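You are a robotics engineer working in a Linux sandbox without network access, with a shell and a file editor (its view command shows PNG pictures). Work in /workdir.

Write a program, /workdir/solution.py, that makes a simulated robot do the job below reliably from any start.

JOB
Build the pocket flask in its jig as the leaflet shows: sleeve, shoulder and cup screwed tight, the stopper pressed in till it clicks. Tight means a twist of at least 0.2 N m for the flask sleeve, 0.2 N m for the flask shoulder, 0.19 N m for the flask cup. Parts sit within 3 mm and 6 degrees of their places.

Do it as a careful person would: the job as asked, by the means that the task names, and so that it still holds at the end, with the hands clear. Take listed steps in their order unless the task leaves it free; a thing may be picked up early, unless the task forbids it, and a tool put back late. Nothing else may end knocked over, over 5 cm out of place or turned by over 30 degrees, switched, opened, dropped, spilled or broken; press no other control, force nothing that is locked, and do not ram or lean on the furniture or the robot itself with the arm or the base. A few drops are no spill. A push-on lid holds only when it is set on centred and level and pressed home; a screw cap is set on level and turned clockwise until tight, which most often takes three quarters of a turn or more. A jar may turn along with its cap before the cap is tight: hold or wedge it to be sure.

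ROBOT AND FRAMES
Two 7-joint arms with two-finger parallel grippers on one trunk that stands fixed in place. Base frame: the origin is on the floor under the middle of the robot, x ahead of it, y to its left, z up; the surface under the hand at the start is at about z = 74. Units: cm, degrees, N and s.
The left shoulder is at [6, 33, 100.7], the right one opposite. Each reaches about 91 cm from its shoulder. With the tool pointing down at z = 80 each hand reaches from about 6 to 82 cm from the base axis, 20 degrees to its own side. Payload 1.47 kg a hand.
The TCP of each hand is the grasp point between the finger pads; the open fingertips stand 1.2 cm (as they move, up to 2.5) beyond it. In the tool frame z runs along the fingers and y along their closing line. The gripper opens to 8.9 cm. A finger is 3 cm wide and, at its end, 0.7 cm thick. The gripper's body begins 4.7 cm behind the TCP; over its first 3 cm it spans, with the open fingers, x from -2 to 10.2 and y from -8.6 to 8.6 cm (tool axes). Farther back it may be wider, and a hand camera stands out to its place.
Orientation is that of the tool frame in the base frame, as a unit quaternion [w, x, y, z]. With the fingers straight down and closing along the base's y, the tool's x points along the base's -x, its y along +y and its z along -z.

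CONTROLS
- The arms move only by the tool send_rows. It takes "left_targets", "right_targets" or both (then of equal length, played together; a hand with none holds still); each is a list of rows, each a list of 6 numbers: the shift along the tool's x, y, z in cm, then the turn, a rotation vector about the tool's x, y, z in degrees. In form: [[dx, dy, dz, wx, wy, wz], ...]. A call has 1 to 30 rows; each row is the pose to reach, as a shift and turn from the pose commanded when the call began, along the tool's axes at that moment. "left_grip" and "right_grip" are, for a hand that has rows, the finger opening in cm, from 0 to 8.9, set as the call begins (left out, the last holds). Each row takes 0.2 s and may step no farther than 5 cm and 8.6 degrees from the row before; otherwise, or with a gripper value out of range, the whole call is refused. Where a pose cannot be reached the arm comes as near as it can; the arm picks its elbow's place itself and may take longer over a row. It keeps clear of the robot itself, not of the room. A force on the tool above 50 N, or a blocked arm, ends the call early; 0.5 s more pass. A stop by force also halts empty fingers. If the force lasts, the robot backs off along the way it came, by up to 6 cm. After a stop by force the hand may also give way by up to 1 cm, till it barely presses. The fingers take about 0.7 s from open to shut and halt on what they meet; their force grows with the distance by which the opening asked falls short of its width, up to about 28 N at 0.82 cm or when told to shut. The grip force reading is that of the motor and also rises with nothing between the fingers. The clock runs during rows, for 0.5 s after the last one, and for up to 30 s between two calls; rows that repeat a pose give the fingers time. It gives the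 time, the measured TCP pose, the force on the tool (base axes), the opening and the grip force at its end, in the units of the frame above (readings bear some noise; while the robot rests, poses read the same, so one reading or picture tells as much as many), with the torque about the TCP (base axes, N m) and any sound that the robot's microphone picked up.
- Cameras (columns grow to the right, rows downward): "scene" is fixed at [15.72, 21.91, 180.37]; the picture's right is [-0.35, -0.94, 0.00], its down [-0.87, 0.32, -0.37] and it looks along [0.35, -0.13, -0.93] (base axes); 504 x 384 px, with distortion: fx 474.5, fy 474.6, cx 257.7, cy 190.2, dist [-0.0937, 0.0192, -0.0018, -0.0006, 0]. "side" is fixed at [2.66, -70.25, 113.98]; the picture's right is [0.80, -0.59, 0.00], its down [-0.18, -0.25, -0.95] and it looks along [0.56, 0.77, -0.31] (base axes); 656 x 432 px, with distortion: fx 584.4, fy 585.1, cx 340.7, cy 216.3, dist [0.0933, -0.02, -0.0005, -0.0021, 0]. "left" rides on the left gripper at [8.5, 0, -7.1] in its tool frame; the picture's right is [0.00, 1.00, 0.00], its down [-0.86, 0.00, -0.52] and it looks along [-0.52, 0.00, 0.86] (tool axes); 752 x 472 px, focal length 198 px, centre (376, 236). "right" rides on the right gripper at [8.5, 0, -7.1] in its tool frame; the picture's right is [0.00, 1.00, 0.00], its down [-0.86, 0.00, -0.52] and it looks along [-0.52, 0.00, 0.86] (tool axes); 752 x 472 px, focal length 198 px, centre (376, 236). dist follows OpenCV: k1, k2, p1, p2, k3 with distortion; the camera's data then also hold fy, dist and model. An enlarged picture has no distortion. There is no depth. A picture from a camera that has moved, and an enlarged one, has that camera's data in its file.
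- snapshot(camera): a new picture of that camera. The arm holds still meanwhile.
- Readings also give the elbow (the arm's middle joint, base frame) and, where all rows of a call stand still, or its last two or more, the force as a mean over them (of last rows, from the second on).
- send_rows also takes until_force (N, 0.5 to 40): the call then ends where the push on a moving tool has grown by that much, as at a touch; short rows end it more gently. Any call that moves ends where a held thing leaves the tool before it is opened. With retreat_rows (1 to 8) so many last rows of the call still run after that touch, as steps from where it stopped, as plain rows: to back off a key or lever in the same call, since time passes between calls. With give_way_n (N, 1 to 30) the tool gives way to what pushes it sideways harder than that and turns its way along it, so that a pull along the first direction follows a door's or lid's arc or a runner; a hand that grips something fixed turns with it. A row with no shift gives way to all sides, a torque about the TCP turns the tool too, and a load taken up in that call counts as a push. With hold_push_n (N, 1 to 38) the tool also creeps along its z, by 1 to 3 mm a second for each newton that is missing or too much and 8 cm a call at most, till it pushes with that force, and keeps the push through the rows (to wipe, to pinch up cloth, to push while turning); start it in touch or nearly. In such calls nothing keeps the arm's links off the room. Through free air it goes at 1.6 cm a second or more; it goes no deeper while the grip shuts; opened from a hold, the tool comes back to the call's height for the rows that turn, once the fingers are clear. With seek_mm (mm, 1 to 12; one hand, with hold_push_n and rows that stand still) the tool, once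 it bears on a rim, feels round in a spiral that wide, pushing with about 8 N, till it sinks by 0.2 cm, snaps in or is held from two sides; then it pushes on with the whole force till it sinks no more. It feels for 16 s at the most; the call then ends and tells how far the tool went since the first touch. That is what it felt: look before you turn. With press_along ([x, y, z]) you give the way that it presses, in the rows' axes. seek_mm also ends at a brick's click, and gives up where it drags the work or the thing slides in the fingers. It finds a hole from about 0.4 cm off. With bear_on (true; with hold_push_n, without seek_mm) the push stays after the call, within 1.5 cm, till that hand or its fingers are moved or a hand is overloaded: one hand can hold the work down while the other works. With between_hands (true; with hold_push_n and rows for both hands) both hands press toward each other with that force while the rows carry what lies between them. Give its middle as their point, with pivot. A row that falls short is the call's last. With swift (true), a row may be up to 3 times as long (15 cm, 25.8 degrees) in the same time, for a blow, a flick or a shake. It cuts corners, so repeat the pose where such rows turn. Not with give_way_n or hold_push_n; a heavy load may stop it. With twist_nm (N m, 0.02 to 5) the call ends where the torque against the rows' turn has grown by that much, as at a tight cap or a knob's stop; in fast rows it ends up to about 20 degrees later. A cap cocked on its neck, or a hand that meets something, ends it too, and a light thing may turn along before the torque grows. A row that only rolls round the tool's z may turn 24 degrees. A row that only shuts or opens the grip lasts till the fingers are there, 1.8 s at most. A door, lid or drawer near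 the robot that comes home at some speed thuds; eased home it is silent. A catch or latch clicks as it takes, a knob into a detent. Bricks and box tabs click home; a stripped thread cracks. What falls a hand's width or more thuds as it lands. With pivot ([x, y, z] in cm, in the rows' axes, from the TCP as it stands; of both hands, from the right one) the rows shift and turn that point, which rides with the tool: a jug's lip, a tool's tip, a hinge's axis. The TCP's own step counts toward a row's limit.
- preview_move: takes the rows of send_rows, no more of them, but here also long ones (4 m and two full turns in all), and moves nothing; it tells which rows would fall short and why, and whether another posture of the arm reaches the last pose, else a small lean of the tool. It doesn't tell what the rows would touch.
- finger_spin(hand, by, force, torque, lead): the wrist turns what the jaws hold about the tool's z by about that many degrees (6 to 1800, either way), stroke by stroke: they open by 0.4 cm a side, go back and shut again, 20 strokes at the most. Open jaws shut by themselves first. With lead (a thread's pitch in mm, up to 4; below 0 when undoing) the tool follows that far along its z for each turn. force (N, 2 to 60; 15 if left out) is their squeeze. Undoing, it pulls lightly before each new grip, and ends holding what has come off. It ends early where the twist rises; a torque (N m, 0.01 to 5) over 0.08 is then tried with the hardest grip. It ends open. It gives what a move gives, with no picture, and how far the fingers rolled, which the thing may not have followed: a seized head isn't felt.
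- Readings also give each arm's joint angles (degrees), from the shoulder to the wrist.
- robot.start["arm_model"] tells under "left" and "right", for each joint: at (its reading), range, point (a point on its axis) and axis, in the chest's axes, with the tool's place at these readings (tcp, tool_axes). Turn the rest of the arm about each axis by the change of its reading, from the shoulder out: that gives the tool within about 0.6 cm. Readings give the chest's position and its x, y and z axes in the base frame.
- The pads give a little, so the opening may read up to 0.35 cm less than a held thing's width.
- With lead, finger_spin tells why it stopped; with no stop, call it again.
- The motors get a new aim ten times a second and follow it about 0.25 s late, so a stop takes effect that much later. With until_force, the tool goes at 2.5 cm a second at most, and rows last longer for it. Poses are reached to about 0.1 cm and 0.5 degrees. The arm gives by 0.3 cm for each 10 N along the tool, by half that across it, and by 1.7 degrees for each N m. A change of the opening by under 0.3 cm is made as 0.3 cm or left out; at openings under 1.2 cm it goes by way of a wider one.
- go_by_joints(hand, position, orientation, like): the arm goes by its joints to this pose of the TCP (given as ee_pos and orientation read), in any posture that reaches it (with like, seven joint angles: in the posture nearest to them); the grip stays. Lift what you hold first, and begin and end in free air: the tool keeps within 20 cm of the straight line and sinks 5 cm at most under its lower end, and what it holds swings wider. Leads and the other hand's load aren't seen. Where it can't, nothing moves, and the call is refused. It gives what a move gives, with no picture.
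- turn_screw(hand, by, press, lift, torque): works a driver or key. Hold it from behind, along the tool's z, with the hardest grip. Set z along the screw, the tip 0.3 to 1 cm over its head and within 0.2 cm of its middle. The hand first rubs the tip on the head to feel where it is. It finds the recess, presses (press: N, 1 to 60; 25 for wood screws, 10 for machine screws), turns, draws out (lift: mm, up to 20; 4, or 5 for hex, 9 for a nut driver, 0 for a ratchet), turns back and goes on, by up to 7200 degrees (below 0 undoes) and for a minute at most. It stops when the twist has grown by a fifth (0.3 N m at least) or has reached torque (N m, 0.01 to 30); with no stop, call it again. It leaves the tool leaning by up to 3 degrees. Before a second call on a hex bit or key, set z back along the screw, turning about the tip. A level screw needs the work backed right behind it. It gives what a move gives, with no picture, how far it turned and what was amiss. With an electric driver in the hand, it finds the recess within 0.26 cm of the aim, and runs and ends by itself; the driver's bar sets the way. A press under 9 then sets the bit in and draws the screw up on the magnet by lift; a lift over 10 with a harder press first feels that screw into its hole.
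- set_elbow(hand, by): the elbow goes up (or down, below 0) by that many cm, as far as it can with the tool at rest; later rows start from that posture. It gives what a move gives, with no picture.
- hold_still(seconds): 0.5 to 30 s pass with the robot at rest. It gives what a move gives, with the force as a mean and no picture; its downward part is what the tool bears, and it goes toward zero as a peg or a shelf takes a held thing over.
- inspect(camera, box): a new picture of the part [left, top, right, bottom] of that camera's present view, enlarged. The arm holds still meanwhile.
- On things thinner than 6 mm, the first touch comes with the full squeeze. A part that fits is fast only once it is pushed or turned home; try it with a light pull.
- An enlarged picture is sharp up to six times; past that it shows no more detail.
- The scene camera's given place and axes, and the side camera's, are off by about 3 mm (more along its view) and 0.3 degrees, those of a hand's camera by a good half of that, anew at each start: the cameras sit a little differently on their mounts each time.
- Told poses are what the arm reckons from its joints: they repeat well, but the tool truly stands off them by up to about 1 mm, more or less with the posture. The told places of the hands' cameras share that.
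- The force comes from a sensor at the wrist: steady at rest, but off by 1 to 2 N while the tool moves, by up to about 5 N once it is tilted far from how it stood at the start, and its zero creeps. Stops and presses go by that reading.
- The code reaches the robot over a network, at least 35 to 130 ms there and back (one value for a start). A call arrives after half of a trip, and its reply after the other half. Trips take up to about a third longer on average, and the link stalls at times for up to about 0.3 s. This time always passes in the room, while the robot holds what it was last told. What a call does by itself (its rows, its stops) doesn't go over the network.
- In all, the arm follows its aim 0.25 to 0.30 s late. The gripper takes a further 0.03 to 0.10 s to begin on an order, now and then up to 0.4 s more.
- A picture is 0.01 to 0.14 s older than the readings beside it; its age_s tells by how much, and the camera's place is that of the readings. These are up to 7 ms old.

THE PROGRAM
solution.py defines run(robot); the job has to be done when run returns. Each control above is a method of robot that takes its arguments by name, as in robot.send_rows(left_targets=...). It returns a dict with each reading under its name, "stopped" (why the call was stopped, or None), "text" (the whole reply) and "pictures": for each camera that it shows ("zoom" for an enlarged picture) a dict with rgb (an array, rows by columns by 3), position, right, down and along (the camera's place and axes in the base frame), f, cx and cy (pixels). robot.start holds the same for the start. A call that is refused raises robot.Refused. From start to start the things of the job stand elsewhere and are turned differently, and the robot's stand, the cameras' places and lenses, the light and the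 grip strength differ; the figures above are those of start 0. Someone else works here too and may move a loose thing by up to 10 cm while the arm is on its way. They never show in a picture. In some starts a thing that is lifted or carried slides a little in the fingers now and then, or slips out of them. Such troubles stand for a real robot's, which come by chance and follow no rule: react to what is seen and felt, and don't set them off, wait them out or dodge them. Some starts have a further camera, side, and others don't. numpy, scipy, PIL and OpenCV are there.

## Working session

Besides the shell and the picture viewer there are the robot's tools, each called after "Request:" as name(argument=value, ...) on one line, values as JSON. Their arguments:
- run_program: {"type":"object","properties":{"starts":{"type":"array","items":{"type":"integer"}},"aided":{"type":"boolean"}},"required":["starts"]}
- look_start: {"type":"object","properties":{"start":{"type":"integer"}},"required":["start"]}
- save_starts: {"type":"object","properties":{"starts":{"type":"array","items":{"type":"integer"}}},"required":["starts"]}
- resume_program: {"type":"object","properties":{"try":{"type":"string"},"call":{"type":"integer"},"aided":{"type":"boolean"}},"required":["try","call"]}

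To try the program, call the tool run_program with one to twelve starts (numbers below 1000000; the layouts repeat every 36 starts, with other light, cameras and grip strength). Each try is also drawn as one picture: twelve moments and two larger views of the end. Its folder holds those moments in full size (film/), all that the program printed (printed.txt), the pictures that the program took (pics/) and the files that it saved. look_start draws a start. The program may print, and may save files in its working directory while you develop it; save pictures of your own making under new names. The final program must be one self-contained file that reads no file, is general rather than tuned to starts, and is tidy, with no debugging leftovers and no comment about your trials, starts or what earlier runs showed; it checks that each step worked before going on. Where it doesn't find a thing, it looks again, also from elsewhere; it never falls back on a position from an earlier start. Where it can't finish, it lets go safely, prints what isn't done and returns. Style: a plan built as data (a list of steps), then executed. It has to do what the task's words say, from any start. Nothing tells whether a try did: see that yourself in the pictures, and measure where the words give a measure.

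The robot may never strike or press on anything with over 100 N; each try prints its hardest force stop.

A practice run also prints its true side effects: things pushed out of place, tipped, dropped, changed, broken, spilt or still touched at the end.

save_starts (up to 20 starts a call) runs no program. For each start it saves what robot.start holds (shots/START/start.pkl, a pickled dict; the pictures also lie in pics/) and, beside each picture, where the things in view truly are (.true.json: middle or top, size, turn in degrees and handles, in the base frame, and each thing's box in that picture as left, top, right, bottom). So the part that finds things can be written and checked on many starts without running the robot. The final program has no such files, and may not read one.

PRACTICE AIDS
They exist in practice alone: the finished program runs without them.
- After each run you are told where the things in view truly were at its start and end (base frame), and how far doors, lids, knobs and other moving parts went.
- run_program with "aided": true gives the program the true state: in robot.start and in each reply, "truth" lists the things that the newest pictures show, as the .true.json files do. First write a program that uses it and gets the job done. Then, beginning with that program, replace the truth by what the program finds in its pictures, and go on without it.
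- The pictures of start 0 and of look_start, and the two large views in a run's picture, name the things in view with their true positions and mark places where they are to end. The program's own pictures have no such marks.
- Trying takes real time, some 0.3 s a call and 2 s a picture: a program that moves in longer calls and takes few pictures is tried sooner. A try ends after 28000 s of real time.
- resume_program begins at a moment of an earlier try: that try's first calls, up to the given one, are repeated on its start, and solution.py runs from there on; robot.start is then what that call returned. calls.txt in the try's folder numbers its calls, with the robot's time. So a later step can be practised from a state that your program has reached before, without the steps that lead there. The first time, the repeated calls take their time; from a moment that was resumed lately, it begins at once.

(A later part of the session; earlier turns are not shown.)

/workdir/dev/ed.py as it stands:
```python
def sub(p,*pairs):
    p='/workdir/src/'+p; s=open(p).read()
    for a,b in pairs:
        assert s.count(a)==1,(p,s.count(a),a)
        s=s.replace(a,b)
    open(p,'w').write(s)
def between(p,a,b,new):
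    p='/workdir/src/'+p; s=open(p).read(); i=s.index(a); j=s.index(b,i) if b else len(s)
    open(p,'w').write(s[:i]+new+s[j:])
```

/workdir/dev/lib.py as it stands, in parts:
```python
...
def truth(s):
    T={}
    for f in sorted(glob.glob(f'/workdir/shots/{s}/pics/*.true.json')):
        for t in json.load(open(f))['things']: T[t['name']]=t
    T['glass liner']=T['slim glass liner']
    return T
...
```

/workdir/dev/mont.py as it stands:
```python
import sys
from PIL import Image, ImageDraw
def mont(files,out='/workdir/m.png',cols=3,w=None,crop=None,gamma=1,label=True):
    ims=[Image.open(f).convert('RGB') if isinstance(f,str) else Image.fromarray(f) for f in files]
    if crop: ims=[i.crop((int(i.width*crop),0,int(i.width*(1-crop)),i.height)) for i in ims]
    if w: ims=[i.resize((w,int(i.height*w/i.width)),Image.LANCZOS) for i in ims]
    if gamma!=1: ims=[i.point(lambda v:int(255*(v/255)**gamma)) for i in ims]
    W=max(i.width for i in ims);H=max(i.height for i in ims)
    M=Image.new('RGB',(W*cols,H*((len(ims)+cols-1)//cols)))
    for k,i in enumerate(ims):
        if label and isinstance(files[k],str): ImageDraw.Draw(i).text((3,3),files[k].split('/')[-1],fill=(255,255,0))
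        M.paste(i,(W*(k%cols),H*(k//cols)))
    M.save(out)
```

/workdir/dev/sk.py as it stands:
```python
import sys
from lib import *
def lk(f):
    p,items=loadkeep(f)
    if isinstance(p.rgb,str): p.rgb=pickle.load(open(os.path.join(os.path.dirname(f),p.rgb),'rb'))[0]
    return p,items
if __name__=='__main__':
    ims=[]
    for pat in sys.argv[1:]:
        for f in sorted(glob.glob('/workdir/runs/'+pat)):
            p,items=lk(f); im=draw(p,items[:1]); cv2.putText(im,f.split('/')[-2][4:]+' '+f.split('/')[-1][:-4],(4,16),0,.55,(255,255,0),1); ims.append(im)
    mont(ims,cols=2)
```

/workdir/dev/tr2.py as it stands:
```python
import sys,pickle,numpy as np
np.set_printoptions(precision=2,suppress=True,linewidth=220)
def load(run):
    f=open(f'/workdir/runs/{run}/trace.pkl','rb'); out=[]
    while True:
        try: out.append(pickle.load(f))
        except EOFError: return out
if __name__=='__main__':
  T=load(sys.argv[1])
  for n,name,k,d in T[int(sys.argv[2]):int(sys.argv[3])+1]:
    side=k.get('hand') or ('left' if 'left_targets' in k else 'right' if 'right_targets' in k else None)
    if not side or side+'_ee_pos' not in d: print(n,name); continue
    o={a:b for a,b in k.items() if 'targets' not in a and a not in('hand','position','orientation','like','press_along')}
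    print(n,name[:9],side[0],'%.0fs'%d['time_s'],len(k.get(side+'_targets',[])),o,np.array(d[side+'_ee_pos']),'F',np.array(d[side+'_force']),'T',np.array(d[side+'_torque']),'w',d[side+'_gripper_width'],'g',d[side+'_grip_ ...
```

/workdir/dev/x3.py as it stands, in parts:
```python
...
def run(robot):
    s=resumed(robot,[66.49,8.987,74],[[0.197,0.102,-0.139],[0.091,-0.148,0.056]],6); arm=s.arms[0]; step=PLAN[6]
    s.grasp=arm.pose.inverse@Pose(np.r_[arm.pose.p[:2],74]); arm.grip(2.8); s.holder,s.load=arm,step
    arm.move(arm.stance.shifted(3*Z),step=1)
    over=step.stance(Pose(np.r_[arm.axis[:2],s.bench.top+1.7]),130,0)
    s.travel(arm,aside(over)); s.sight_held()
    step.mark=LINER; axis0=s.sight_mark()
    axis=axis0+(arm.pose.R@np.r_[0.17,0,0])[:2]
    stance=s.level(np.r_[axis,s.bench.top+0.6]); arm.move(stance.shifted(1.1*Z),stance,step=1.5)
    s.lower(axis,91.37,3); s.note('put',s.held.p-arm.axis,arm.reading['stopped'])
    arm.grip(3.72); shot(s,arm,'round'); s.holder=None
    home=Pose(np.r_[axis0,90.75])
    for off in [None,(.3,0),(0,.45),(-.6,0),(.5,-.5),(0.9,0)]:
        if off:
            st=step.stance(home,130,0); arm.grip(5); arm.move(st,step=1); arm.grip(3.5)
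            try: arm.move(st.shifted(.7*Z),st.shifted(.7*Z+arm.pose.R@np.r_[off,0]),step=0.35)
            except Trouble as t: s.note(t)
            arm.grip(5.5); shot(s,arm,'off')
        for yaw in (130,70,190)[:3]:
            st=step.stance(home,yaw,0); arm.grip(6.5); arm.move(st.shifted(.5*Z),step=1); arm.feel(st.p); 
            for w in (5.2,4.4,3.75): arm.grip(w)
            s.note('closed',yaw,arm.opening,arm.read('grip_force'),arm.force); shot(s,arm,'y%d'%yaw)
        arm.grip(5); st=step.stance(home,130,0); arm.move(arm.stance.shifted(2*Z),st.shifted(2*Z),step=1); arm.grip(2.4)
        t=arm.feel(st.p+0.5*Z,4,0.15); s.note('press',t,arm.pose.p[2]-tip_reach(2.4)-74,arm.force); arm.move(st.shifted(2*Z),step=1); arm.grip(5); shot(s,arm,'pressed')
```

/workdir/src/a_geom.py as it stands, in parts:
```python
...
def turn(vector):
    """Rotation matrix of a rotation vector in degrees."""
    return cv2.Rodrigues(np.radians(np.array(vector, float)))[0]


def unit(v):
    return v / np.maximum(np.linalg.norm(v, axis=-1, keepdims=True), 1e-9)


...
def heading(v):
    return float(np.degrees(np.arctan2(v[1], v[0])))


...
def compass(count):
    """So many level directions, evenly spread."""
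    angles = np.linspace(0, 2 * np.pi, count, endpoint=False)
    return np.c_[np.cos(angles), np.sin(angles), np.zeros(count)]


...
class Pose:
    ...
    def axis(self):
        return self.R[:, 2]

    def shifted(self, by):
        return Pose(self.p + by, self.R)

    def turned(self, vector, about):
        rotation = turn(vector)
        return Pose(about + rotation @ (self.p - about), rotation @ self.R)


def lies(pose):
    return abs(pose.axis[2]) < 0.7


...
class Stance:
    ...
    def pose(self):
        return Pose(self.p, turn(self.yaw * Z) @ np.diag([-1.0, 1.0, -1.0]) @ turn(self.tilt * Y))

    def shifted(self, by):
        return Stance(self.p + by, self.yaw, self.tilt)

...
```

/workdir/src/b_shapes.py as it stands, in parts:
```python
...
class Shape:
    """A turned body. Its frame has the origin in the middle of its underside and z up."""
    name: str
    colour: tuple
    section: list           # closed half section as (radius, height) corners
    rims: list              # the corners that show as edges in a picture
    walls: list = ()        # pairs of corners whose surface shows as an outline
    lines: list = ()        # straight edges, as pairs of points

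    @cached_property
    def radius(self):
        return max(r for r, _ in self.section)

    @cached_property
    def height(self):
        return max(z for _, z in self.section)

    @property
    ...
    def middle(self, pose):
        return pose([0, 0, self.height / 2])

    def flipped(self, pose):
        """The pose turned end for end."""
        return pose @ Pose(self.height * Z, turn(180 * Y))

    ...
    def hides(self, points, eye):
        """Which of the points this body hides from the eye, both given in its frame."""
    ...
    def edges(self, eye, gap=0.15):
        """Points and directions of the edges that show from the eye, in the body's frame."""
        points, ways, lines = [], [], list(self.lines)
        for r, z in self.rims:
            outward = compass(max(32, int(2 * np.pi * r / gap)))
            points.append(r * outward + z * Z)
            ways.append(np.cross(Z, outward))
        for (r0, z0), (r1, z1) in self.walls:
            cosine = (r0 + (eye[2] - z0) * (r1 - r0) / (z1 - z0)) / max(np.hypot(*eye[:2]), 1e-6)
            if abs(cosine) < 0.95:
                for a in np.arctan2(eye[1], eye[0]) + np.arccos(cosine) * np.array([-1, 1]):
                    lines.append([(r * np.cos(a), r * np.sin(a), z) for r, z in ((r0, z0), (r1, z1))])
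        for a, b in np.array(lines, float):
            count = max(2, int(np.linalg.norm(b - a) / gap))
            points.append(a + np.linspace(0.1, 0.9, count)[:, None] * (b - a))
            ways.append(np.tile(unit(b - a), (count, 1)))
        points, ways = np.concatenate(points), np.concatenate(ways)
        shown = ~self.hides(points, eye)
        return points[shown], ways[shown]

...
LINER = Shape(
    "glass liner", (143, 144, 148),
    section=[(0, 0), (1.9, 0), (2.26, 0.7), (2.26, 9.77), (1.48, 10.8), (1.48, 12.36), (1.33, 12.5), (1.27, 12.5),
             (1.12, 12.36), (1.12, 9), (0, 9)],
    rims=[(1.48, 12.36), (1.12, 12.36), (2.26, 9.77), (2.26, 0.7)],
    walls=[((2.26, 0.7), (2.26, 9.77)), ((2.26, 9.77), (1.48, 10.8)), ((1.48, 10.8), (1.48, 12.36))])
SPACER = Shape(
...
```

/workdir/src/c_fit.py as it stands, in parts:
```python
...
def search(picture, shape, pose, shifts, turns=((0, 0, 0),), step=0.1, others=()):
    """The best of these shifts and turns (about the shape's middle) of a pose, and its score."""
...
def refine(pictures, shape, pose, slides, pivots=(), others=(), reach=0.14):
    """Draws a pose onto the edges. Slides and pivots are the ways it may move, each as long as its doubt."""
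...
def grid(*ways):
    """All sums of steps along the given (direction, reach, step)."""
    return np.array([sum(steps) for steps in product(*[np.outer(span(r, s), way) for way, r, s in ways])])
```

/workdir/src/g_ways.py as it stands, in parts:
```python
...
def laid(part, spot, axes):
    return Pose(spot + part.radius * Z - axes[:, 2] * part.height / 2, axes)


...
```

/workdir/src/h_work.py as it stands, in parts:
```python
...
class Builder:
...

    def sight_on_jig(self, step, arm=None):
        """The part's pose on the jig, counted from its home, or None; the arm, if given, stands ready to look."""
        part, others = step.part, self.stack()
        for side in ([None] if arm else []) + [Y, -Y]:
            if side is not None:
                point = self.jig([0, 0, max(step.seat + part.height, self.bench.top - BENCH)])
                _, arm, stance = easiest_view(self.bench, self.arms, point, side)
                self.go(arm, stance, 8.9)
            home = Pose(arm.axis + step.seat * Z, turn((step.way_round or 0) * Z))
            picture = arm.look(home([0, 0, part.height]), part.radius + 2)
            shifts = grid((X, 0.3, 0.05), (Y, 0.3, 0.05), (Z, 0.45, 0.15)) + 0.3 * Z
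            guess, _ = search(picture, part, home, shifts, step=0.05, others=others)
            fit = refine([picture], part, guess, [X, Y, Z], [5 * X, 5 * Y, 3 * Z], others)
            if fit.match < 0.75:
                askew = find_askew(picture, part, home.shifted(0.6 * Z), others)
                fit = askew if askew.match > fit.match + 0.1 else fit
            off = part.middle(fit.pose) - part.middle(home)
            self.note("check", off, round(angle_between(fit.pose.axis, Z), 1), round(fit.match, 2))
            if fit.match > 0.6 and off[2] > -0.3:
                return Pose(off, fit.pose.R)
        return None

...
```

View /workdir/m.png

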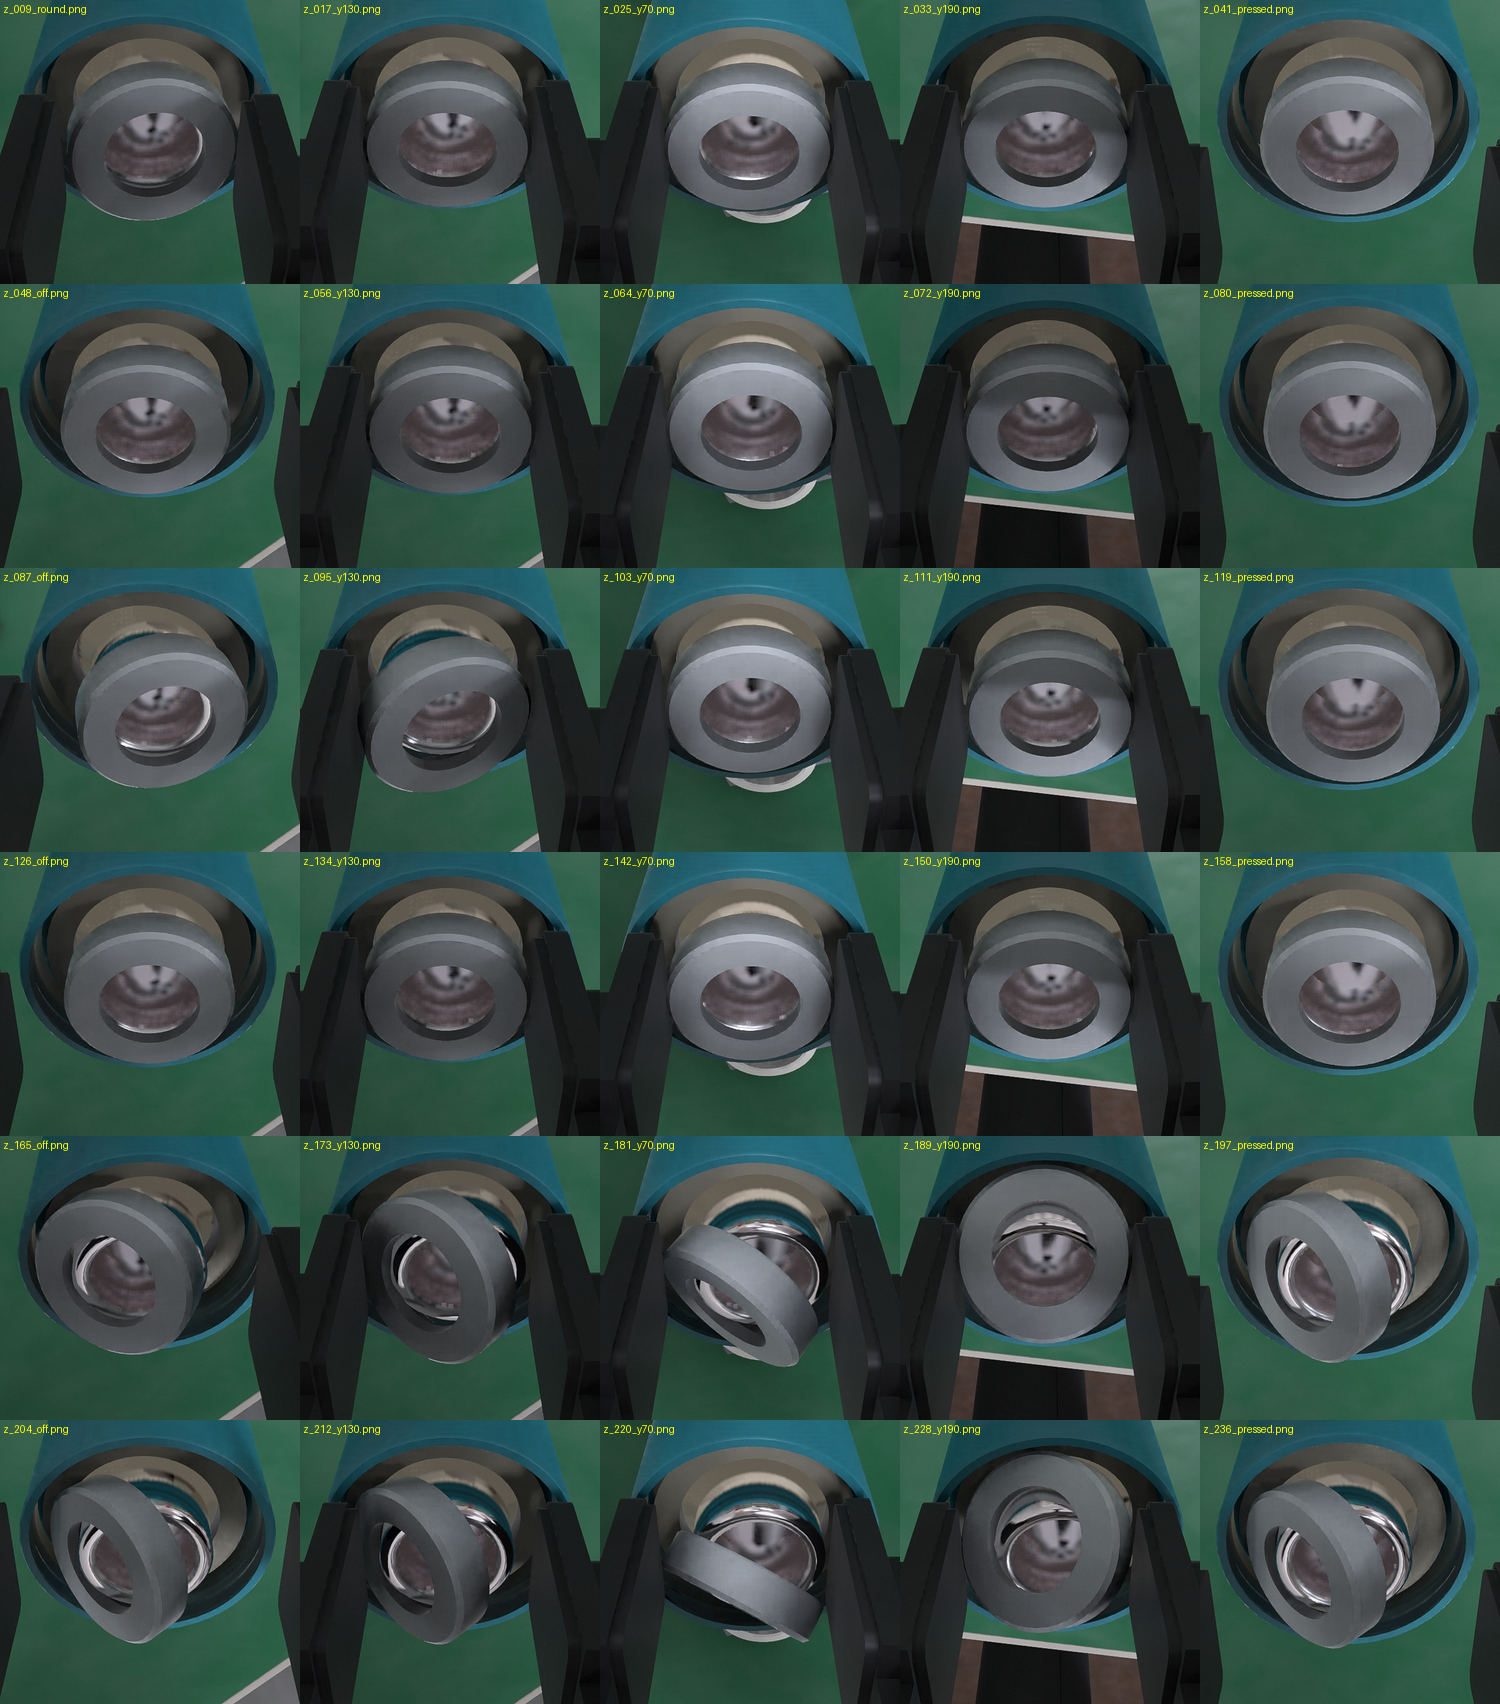

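```bash
cd /workdir; for r in 101 105; do echo == $r; grep -v "^    [a-z]*\[" runs/019_start$r/log.txt | grep -i "liner\|TROUBLE\|SURVEY" | grep -v cushion_ | cut -c1-150 | head -32; done; python3 - <<'E'
import sys; sys.path.insert(0,'/workdir/dev')
from lib import *
for s in (29,33): print(truth(s)['glass liner'])
E
cd dev; ls ../runs/019_start10{1,5}/k*glass_liner_sight_loose*
```

```text
== 101
SURVEY [66.6 -1. ] wall 53.6 rack -49.2 leaflet 19.4 ring 0.85 ring 0.79 peg 0.74 seal 0.63 beake 0.62 cushi 0.53 stand 0.50 sleev 0.48 ring 0.42 cup 
    fit k002_039_glass_liner_sight_loose moved [-0.005 -0.013 -0.068] tilt 2.5 yaw 3.8 match 0.46
 [39 108s] TROUBLE flask foot the glass liner is not where it was seen
SURVEY [66.6 -1. ] wall 53.6 rack -49.4 leaflet 19.4 ring 0.86 seal 0.64 beake 0.61 cushi 0.54 sleev 0.48 ring 0.43 cup 0.41 foot 0.40 shoul 0.40 spri
    fit k004_077_glass_liner_sight_loose moved [-0.003  0.031 -0.144] tilt 0.5 yaw -172.4 match 0.47
 [77 210s] TROUBLE flask foot the glass liner is not where it was seen
SURVEY [66.6 -1. ] wall 53.6 rack -49.2 leaflet 19.4 ring 0.84 seal 0.64 beake 0.61 cushi 0.56 sleev 0.50 shoul 0.41 cup 0.40 ring 0.40 foot 0.40 stop
    fit k006_114_glass_liner_sight_loose moved [ 0.029 -0.075  0.158] tilt 4.5 yaw 3.6 match 0.49
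 [114 312s] TROUBLE flask foot the glass liner is not where it was seen
SURVEY [66.6 -1. ] wall 53.6 rack -49.4 leaflet 19.6 ring 0.85 seal 0.64 beake 0.60 cushi 0.51 sleev 0.48 cup 0.42 ring 0.41 foot 0.41 shoul 0.39 stop
    fit k008_152_glass_liner_sight_loose moved [ 0.005 -0.012  0.136] tilt 1.6 yaw 9.9 match 0.23
 [152 414s] TROUBLE flask foot the glass liner is not where it was seen
SURVEY [66.6 -1. ] wall 53.6 rack -49.2 leaflet 19.4 ring 0.86 seal 0.63 beake 0.61 cushi 0.55 sleev 0.48 ring 0.43 cup 0.40 foot 0.40 shoul 0.40 spri
    fit k010_193_glass_liner_sight_loose moved [-0.027  0.112  0.095] tilt 1.2 yaw 6.8 match 0.34
 [193 521s] TROUBLE flask foot the glass liner is not where it was seen
SURVEY [66.6 -1. ] wall 53.8 rack -49.2 leaflet 19.4 ring 0.83 seal 0.62 beake 0.61 cushi 0.55 sleev 0.49 ring 0.42 cup 0.41 shoul 0.41 foot 0.38 stop
    fit k012_233_glass_liner_sight_loose moved [ 0.117  0.089 -0.445] tilt 2.6 yaw 7.8 match 0.29
 [233 629s] TROUBLE flask foot the glass liner is not where it was seen
 [247 655s] TROUBLE flask foot stopped in row 16 (left hand): the arm was blocked (forearm on something outside); the commanded pose is now the measur
 [249 659s] TROUBLE flask foot stopped in row 4 (left hand): the arm was blocked; the commanded pose is now the measured one
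== 105
SURVEY [66.6 -1. ] wall 53.6 rack -49.2 leaflet 15.8 ring 0.80 ring 0.79 peg 0.69 stand 0.57 sleev 0.57 beake 0.53 cushi 0.51 ring 0.43 cup 0.42 shoul
    fit k002_037_glass_liner_sight_loose moved [ 0.092 -0.007 -0.138] tilt 1.2 yaw -57.2 match 0.59
 [88 247s] way liner cushion left [ 0.574  0.    30.    30.   ] [66.468 -1.082 78.   ]
 [108 290s] TRUTH after liner cushion [66.6, -1.0, 79.1] -151.0 tilt 0 [78.0, 80.2]
 [108 290s] way glass liner left [  4.651 -95.    -59.627 -76.258] [50.984 20.989 76.26 ]
    fit k020_112_glass_liner_sight_loose moved [0.003 0.041 0.101] tilt 0.6 yaw -50.9 match 0.33
 [112 303s] TROUBLE glass liner the glass liner is not where it was seen
SURVEY [66.468 -1.082] wall 53.7 rack -48.9 leaflet 15.7 ring 0.82 beake 0.56 sleev 0.56 shoul 0.46 ring 0.44 cup 0.41 seal 0.34 stopp 0.30 liner 0.29
    fit k022_149_glass_liner_sight_loose moved [-0.119 -0.092  0.177] tilt 1.3 yaw -51.1 match 0.46
 [149 396s] TROUBLE glass liner the glass liner is not where it was seen
SURVEY [66.468 -1.082] wall 53.7 rack -48.9 leaflet 15.9 ring 0.82 beake 0.58 sleev 0.55 shoul 0.45 ring 0.44 cup 0.42 stopp 0.37 seal 0.31 liner 0.23
    fit k024_186_glass_liner_sight_loose moved [-0.075 -0.074  0.261] tilt 2.8 yaw -50.2 match 0.59
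 [186 496s] TROUBLE glass liner there is no way to stand it up
SURVEY [66.468 -1.082] wall 53.7 rack -48.9 leaflet 15.9 ring 0.83 beake 0.56 sleev 0.55 shoul 0.45 ring 0.44 cup 0.43 stopp 0.33 seal 0.31 liner 0.23
    fit k026_223_glass_liner_sight_loose moved [-0.12  -0.093  0.233] tilt 2.7 yaw -50.1 match 0.59
 [223 594s] TROUBLE glass liner there is no way to stand it up
SURVEY [66.468 -1.082] wall 53.7 rack -49.1 leaflet 15.9 ring 0.83 beake 0.57 sleev 0.56 ring 0.45 shoul 0.45 cup 0.42 seal 0.34 stopp 0.30 liner 0.23
    fit k028_260_glass_liner_sight_loose moved [-0.044  0.019  0.065] tilt 0.0 yaw -51.0 match 0.53
 [260 692s] TROUBLE glass liner the glass liner is not where it was seen
SURVEY [66.468 -1.082] wall 53.7 rack -48.9 leaflet 15.7 ring 0.82 beake 0.58 sleev 0.55 ring 0.44 shoul 0.44 cup 0.43 stopp 0.37 seal 0.30 liner 0.17
    fit k030_298_glass_liner_sight_loose moved [-0.093  0.023 -0.111] tilt 1.6 yaw -50.6 match 0.53
 [298 792s] TROUBLE glass liner the glass liner is not where it was seen
SURVEY [66.468 -1.082] wall 53.5 rack -48.9 leaflet 15.9 ring 0.82 beake 0.58 sleev 0.56 shoul 0.45 ring 0.44 cup 0.43 stopp 0.34 seal 0.31 liner 0.15
    fit k032_335_glass_liner_sight_loose moved [ 0.113 -0.134 -0.145] tilt 1.4 yaw -52.0 match 0.38
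 [335 890s] TROUBLE glass liner the glass liner is not where it was seen
SURVEY [66.468 -1.082] wall 53.7 rack -48.9 leaflet 15.7 ring 0.82 beake 0.57 sleev 0.56 ring 0.45 shoul 0.44 cup 0.41 seal 0.33 stopp 0.30 liner 0.14
    fit k034_373_glass_liner_sight_loose moved [-0.012 -0.083  0.195] tilt 1.9 yaw -50.5 match 0.56
 [373 987s] way glass liner left [ 10.256  95.    128.823 103.742] [50.984 20.989 76.26 ]
    fit k035_376_glass_liner_sight_loose moved [ 0.028  0.006 -0.022] tilt 0.7 yaw 124.9 match 0.54
 [376 995s] TROUBLE glass liner the glass liner is not where it was seen
{'name': 'slim glass liner', 'centre': [58.3, 14.9, 76.3], 'size': [4.6, 4.6, 12.5], 'yaw': 95.0, 'tilt': 90, 'foot_top_z': [73.1, 79.5], 'box': [276, 208, 331, 235]}
{'name': 'slim glass liner', 'centre': [73.1, 5.6, 76.8], 'size': [4.6, 4.6, 12.5], 'yaw': -146.0, 'tilt': 84, 'foot_top_z': [73.0, 80.5], 'box': [311, 231, 364, 251]}
../runs/019_start101/k002_039_glass_liner_sight_loose.pkl
../runs/019_start101/k004_077_glass_liner_sight_loose.pkl
../runs/019_start101/k006_114_glass_liner_sight_loose.pkl
../runs/019_start101/k008_152_glass_liner_sight_loose.pkl
../runs/019_start101/k010_193_glass_liner_sight_loose.pkl
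../runs/019_start101/k012_233_glass_liner_sight_loose.pkl
../runs/019_start105/k002_037_glass_liner_sight_loose.pkl
../runs/019_start105/k020_112_glass_liner_sight_loose.pkl
../runs/019_start105/k022_149_glass_liner_sight_loose.pkl
../runs/019_start105/k024_186_glass_liner_sight_loose.pkl
../runs/019_start105/k026_223_glass_liner_sight_loose.pkl
../runs/019_start105/k028_260_glass_liner_sight_loose.pkl
../runs/019_start105/k030_298_glass_liner_sight_loose.pkl
../runs/019_start105/k032_335_glass_liner_sight_loose.pkl
../runs/019_start105/k034_373_glass_liner_sight_loose.pkl
../runs/019_start105/k035_376_glass_liner_sight_loose.pkl
```

```bash
cd /workdir/dev; python3 sk.py '019_start101/k00[24]*liner_s*' '019_start105/k002*' '019_start105/k020*' '019_start105/k024*' '019_start105/k035*'; tail -5 ../runs/019_start105/printed.txt; grep -o '"slim glass liner[^}]*}' ../runs/019_start105/*.json 2>/dev/null | head -2; python3 - <<'E'
from tr2 import load
for r in ('019_start105',):
    last=None
    for n,name,k,d in load(r):
        for t in d.get('truth') or []:
            if t['name']=='slim glass liner':
                v=(t['centre'],t['yaw'],t['tilt'])
                if v!=last: print(n,v); last=v
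E
```

```text
glass liner: the glass liner is not where it was seen
glass liner: the glass liner is not where it was seen
glass liner: the glass liner is not where it was seen
glass liner: the glass liner is not where it was seen
Not done: glass liner, spacer ring, flask sleeve, neck seal, flask shoulder, carrying ring, flask stopper, inner beaker, flask cup
0 ([73.1, 5.6, 76.8], -146.0, 84)
59 ([73.6, 5.7, 76.3], -139.0, 90)
```

View /workdir/m.png

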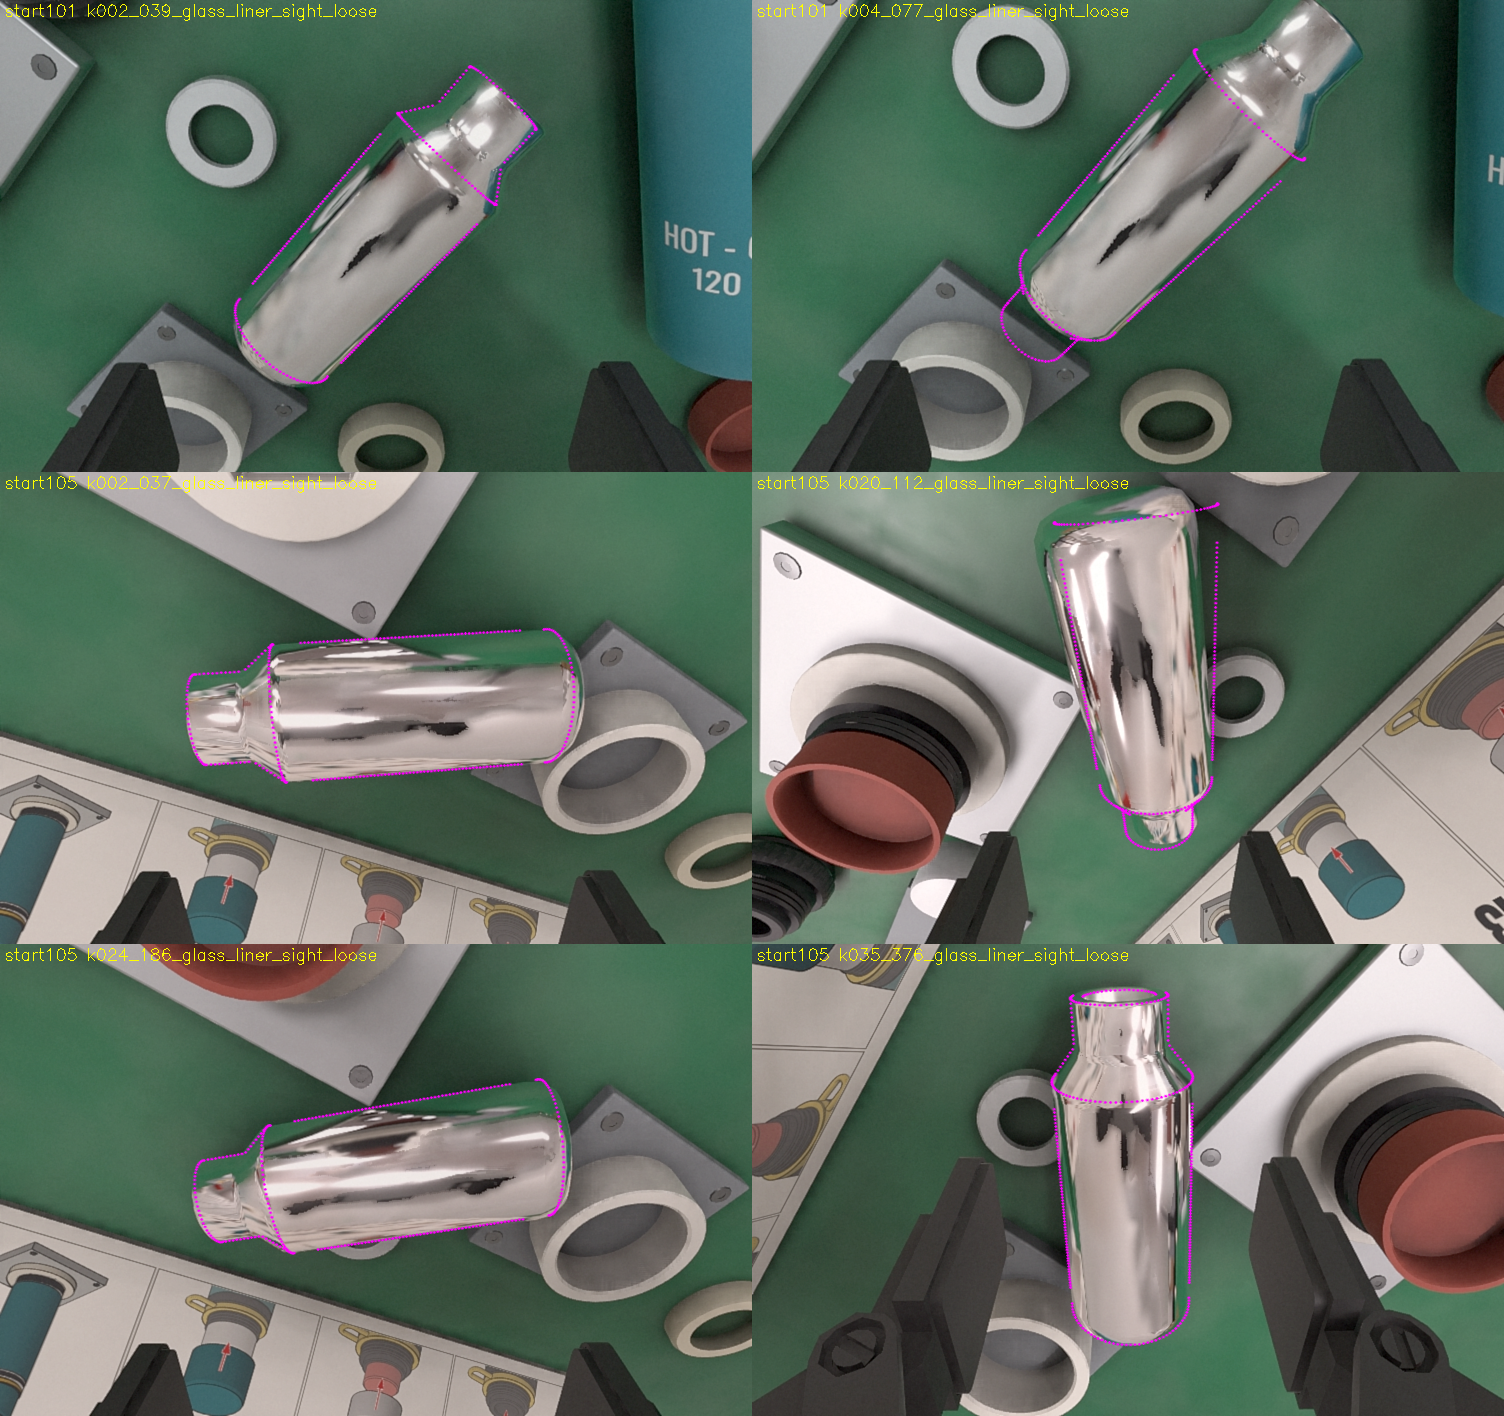

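```bash
cd /workdir/dev; python3 - <<'E'
from ed import *
sub('b_shapes.py',
("""    lines: list = ()        # straight edges, as pairs of points
""","""    lines: list = ()        # straight edges, as pairs of points
    bends: list = ()        # corners that show only where they are part of the outline
"""),
("""        for r, z in self.rims:
            outward = compass(max(32, int(2 * np.pi * r / gap)))
            points.append(r * outward + z * Z)
            ways.append(np.cross(Z, outward))
""","""        for r, z in [*self.rims, *self.bends]:
            outward = compass(max(32, int(2 * np.pi * r / gap)))
            circle = r * outward + z * Z
            kept = ~self.hides(circle, 2 * circle - eye) if (r, z) in self.bends else slice(None)
            points.append(circle[kept])
            ways.append(np.cross(Z, outward[kept]))
"""),
("""    rims=[(1.48, 12.36), (1.12, 12.36), (2.26, 9.77), (2.26, 0.7)],
    walls=[((2.26, 0.7), (2.26, 9.77)), ((2.26, 9.77), (1.48, 10.8)), ((1.48, 10.8), (1.48, 12.36))])""",
"""    rims=[(1.48, 12.36), (1.12, 12.36)], bends=[(2.26, 9.77), (2.26, 0.7), (1.9, 0)],
    walls=[((2.26, 0.7), (2.26, 9.77)), ((2.26, 9.77), (1.48, 10.8)), ((1.48, 10.8), (1.48, 12.36))])"""))
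E
cat > l1.py <<'E'
from sk import *
OLD=replace(LINER,rims=LINER.rims+LINER.bends[:2],bends=())
for f in sorted(glob.glob('/workdir/runs/01[69]*/k*glass_liner*')):
    p,items=lk(f); S,pose=items[0]; who=f.split('liner_')[-1][:-4]
    if who=='sight_on_jig' or lies(pose) or who=='sight_mark' or np.random.rand()<0.5:
        out=[]
        for M in (OLD,LINER):
            fit=refine([p],M,pose,[X,Y,0.2*Z],[3*Z,3*X,3*Y] if lies(pose) else [],items[1:]); out+=['%.2f'%fit.match,(fit.pose.p-pose.p).round(2)]
        print(f.split('/')[-2][:12],f.split('/')[-1][:4],who[6:10],'L' if lies(pose) else 'U',*out)
E
python3 l1.py
```

```text
016_start10 k033 loos U 0.67 [ 0.02  0.02 -0.04] 0.68 [ 0.03  0.02 -0.05]
016_start10 k034 held U 0.19 [-0.01 -0.01  0.01] 0.22 [-0.01 -0.    0.01]
016_start10 k035 held U 0.31 [ 0.06  0.09 -0.09] 0.28 [ 0.02  0.03 -0.02]
016_start10 k037 held U 0.53 [-0. -0. -0.] 0.59 [0. 0. 0.]
016_start10 k043 mark U 0.78 [-0.   -0.    0.01] 0.78 [ 0.  0. -0.]
016_start16 k019 held U 0.59 [-0. -0.  0.] 0.62 [0.02 0.02 0.01]
016_start16 k025 mark U 0.74 [-0. -0. -0.] 0.75 [ 0.   -0.01 -0.01]
016_start4 k018 loos U 0.81 [ 0.01  0.01 -0.01] 0.82 [ 0.    0.   -0.01]
016_start4 k020 held U 0.57 [ 0.  0. -0.] 0.58 [ 0.01  0.01 -0.  ]
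016_start4 k022  U 0.85 [ 0.  0. -0.] 0.90 [-0. -0.  0.]
016_start4 k025 mark U 0.73 [-0.   -0.01  0.07] 0.70 [-0.    0.    0.07]
019_start101 k002 loos L 0.50 [ 0.   -0.02  0.02] 0.58 [-0.    0.   -0.03]
019_start101 k004 loos L 0.48 [-0.   -0.    0.01] 0.48 [-0.12  0.03 -0.2 ]
019_start101 k006 loos L 0.45 [-0.01  0.02 -0.11] 0.54 [-0.01 -0.01  0.04]
019_start101 k008 loos L 0.22 [-0.07 -0.07  0.42] 0.37 [ 0.08 -0.08  0.23]
019_start101 k010 loos L 0.40 [ 0.09  0.22 -0.42] 0.45 [-0.05  0.23 -0.49]
019_start101 k012 loos L 0.25 [-0.1  -0.12  0.55] 0.34 [-0.07 -0.15  0.54]
019_start105 k002 loos L 0.66 [-0.14  0.    0.13] 0.66 [-0.09  0.01  0.08]
019_start105 k020 loos L 0.32 [-0.13  0.09  0.46] 0.30 [ 0.04 -0.02  0.47]
019_start105 k022 loos L 0.47 [ 0.    0.   -0.01] 0.60 [ 0.12 -0.03 -0.29]
019_start105 k024 loos L 0.68 [-0.17 -0.11  0.28] 0.70 [-0.15 -0.17  0.32]
019_start105 k026 loos L 0.66 [-0.21 -0.1   0.31] 0.69 [-0.05 -0.12  0.17]
019_start105 k028 loos L 0.53 [ 0.  0. -0.] 0.60 [-0.11 -0.04  0.19]
019_start105 k030 loos L 0.56 [-0.09 -0.02  0.15] 0.61 [ 0.11 -0.05 -0.14]
019_start105 k032 loos L 0.40 [ 0.02 -0.01 -0.03] 0.48 [ 0.06 -0.05 -0.04]
019_start105 k034 loos L 0.62 [-0.27 -0.14  0.44] 0.72 [-0.01 -0.13  0.15]
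019_start105 k035 loos L 0.50 [ 0.08 -0.11  0.11] 0.51 [ 0.03 -0.05 -0.07]
019_start73 k004 loos U 0.63 [-0.03 -0.03  0.07] 0.63 [-0.01 -0.01  0.04]
019_start73 k034 held U 0.49 [-0.  0.  0.] 0.53 [ 0.  0. -0.]
019_start73 k036 on_j U 0.82 [-0. -0.  0.] 0.87 [-0.   -0.    0.01]
019_start73 k039 mark U 0.78 [ 0.   -0.    0.02] 0.78 [ 0.   -0.    0.02]
019_start74 k045 loos U 0.75 [-0.03 -0.01  0.08] 0.77 [-0.04 -0.01  0.08]
019_start74 k059 loos U 0.83 [ 0.    0.02 -0.02] 0.86 [ 0.    0.02 -0.02]
019_start74 k063 on_j U 0.83 [ 0. -0.  0.] 0.84 [ 0. -0.  0.]
019_start74 k066 mark U 0.75 [-0.    0.    0.01] 0.76 [-0.01  0.01  0.01]
019_start84 k002 loos U 0.77 [-0.    0.07 -0.12] 0.82 [-0.    0.07 -0.11]
019_start84 k026 loos U 0.69 [-0.    0.03 -0.05] 0.73 [-0.    0.02 -0.05]
019_start84 k027 on_j U 0.16 [ 0. -0. -0.] 0.17 [ 0.   -0.01 -0.01]
019_start84 k028 on_j U 0.19 [-0.   -0.01  0.02] 0.21 [-0.   -0.01  0.02]
019_start84 k033 held U 0.61 [ 0.   -0.01 -0.  ] 0.66 [-0. -0. -0.]
019_start84 k035 on_j U 0.83 [-0.  0. -0.] 0.85 [ 0. -0.  0.]
019_start84 k038 mark U 0.77 [-0.    0.01 -0.09] 0.74 [ 0.    0.04 -0.13]
019_start95 k002 loos U 0.68 [-0.3   0.1   0.58] 0.52 [-0.25  0.08  0.45]
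019_start95 k023 loos U 0.65 [-0.01  0.    0.01] 0.65 [-0.02  0.01  0.02]
019_start95 k026 loos U 0.66 [-0.02  0.01  0.03] 0.68 [-0.03  0.01  0.04]
019_start95 k029 loos U 0.66 [-0.02  0.01  0.03] 0.66 [-0.03  0.01  0.04]
019_start95 k038 loos U 0.66 [-0.01  0.01  0.02] 0.64 [-0.03  0.01  0.03]
019_start95 k041 loos U 0.63 [-0.02  0.01  0.02] 0.66 [-0.03  0.01  0.03]
```

```bash
cd /workdir/dev; cat > l2.py <<'E'
from sk import *
rng=np.random.default_rng(0)
def find_lying(picture,part,pose,others=()):
    side=unit(np.cross(pose.axis,Z)); out=[]
    for way in [pose,part.flipped(pose)]:
        guess,sc=search(picture,part,way,grid((pose.axis,3,0.2),(side,1.4,0.14),(Z,0.4,0.4)),grid((Z,12,3),(side,5,5)),0.2,others)
        guess,sc2=search(picture,part,guess,grid((pose.axis,0.3,0.1),(side,0.2,0.05),(Z,0.3,0.15)),grid((Z,2,1),(side,3,3)),0.1,others)
        out.append((sc,sc2,refine([picture],part,guess,[X,Y,0.2*Z],[3*Z,side],others)))
    return out
ims=[]
for f in sorted(glob.glob('/workdir/runs/019_start10*/k*glass_liner_sight_loose*')):
    p,items=lk(f); n=int(f.split('/')[-1][5:8])
    c,h=((58.3,14.9),185) if '101' in f else ((73.6,5.7),131) if n>59 else ((73.1,5.6),124)
    true=laid(LINER,np.r_[c,74],turn(h*Z)@turn(90*Y))
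    if '101' in f: true=LINER.flipped(true)
    start=true.turned(rng.uniform(-6,6)*Z,LINER.middle(true)).shifted(true.axis*rng.uniform(-2.5,2.5)+np.r_[rng.uniform(-.5,.5,2),0])
    t=time.time(); o=find_lying(p,LINER,start,items[1:])
    print(f.split('/')[-2][9:],n,*['| %.2f %.2f m%.2f %s %.0f %.0f'%(a,b,ft.match,(LINER.middle(ft.pose)-LINER.middle(true)).round(1),heading(ft.pose.axis),np.degrees(np.arcsin(ft.pose.axis[2]))) for a,b,ft in o],'%.1fs'%(time.time()-t))
E
python3 l2.py
```

```text
101 39 | 0.57 0.53 m0.50 [ 0.5  0.  -0.6] 3 10 | 0.70 0.69 m0.57 [ 0.2  0.  -0.6] -176 -6 2.2s
101 77 | 0.52 0.48 m0.56 [ 2.6  0.3 -0.8] 4 3 | 0.65 0.66 m0.52 [ 0.2  0.  -0.8] -176 -8 2.3s
101 114 | 0.56 0.55 m0.58 [ 2.9  0.3 -0.9] 5 1 | 0.65 0.68 m0.56 [ 0.2  0.  -0.7] -176 -6 2.3s
101 152 | 0.55 0.50 m0.44 [ 0.3 -0.1 -0.6] 4 13 | 0.65 0.64 m0.62 [ 0.1 -0.1 -0.2] -175 -2 2.5s
101 193 | 0.57 0.53 m0.47 [ 0.2  0.  -0.8] 4 7 | 0.73 0.68 m0.59 [ 0.1  0.  -0.7] -177 -9 2.0s
101 233 | 0.65 0.55 m0.65 [ 0.8  0.1 -1.1] 5 1 | 0.75 0.72 m0.76 [ 0.4  0.1 -1.1] -175 -0 1.5s
105 37 | 0.58 0.55 m0.52 [-1.3  2.2 -0.1] 119 -9 | 0.74 0.74 m0.80 [-0.  -0.1  0.3] -61 8 2.2s
105 112 | 0.55 0.63 m0.55 [-1.3  1.6 -0.5] 130 -3 | 0.70 0.66 m0.51 [ 0.2 -0.2 -0.4] -50 3 2.2s
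105 149 | 0.58 0.53 m0.57 [-1.5  1.8 -0.3] 130 -3 | 0.74 0.69 m0.76 [ 0.1 -0.1 -0.2] -50 3 2.3s
105 186 | 0.57 0.56 m0.56 [-1.5  1.6 -0.1] 129 -3 | 0.74 0.74 m0.70 [ 0.1 -0.2 -0.1] -50 1 2.3s
105 223 | 0.54 0.52 m0.43 [-0.   0.2 -0.4] 127 -7 | 0.73 0.74 m0.69 [ 0.1 -0.2 -0.1] -50 1 2.4s
105 260 | 0.58 0.56 m0.58 [-1.5  1.6 -0.1] 129 -3 | 0.68 0.75 m0.71 [ 0.1 -0.2 -0.1] -49 0 2.4s
105 298 | 0.58 0.56 m0.53 [-0.1  0.1 -0.3] 131 1 | 0.73 0.69 m0.75 [ 0.1 -0.1 -0.2] -50 3 2.3s
105 335 | 0.61 0.50 m0.55 [-0.   0.1 -0.2] 131 -1 | 0.68 0.68 m0.77 [ 0.1 -0.1 -0.2] -50 2 1.9s
105 373 | 0.56 0.56 m0.55 [-1.4  1.6 -0.1] 130 -2 | 0.72 0.71 m0.68 [ 0.1 -0.2 -0.1] -50 1 2.5s
105 376 | 0.49 0.50 m0.42 [-0.4  0.3 -0.5] 131 3 | 0.61 0.67 m0.56 [ 0.1 -0.2  0. ] -49 0 2.5s
```

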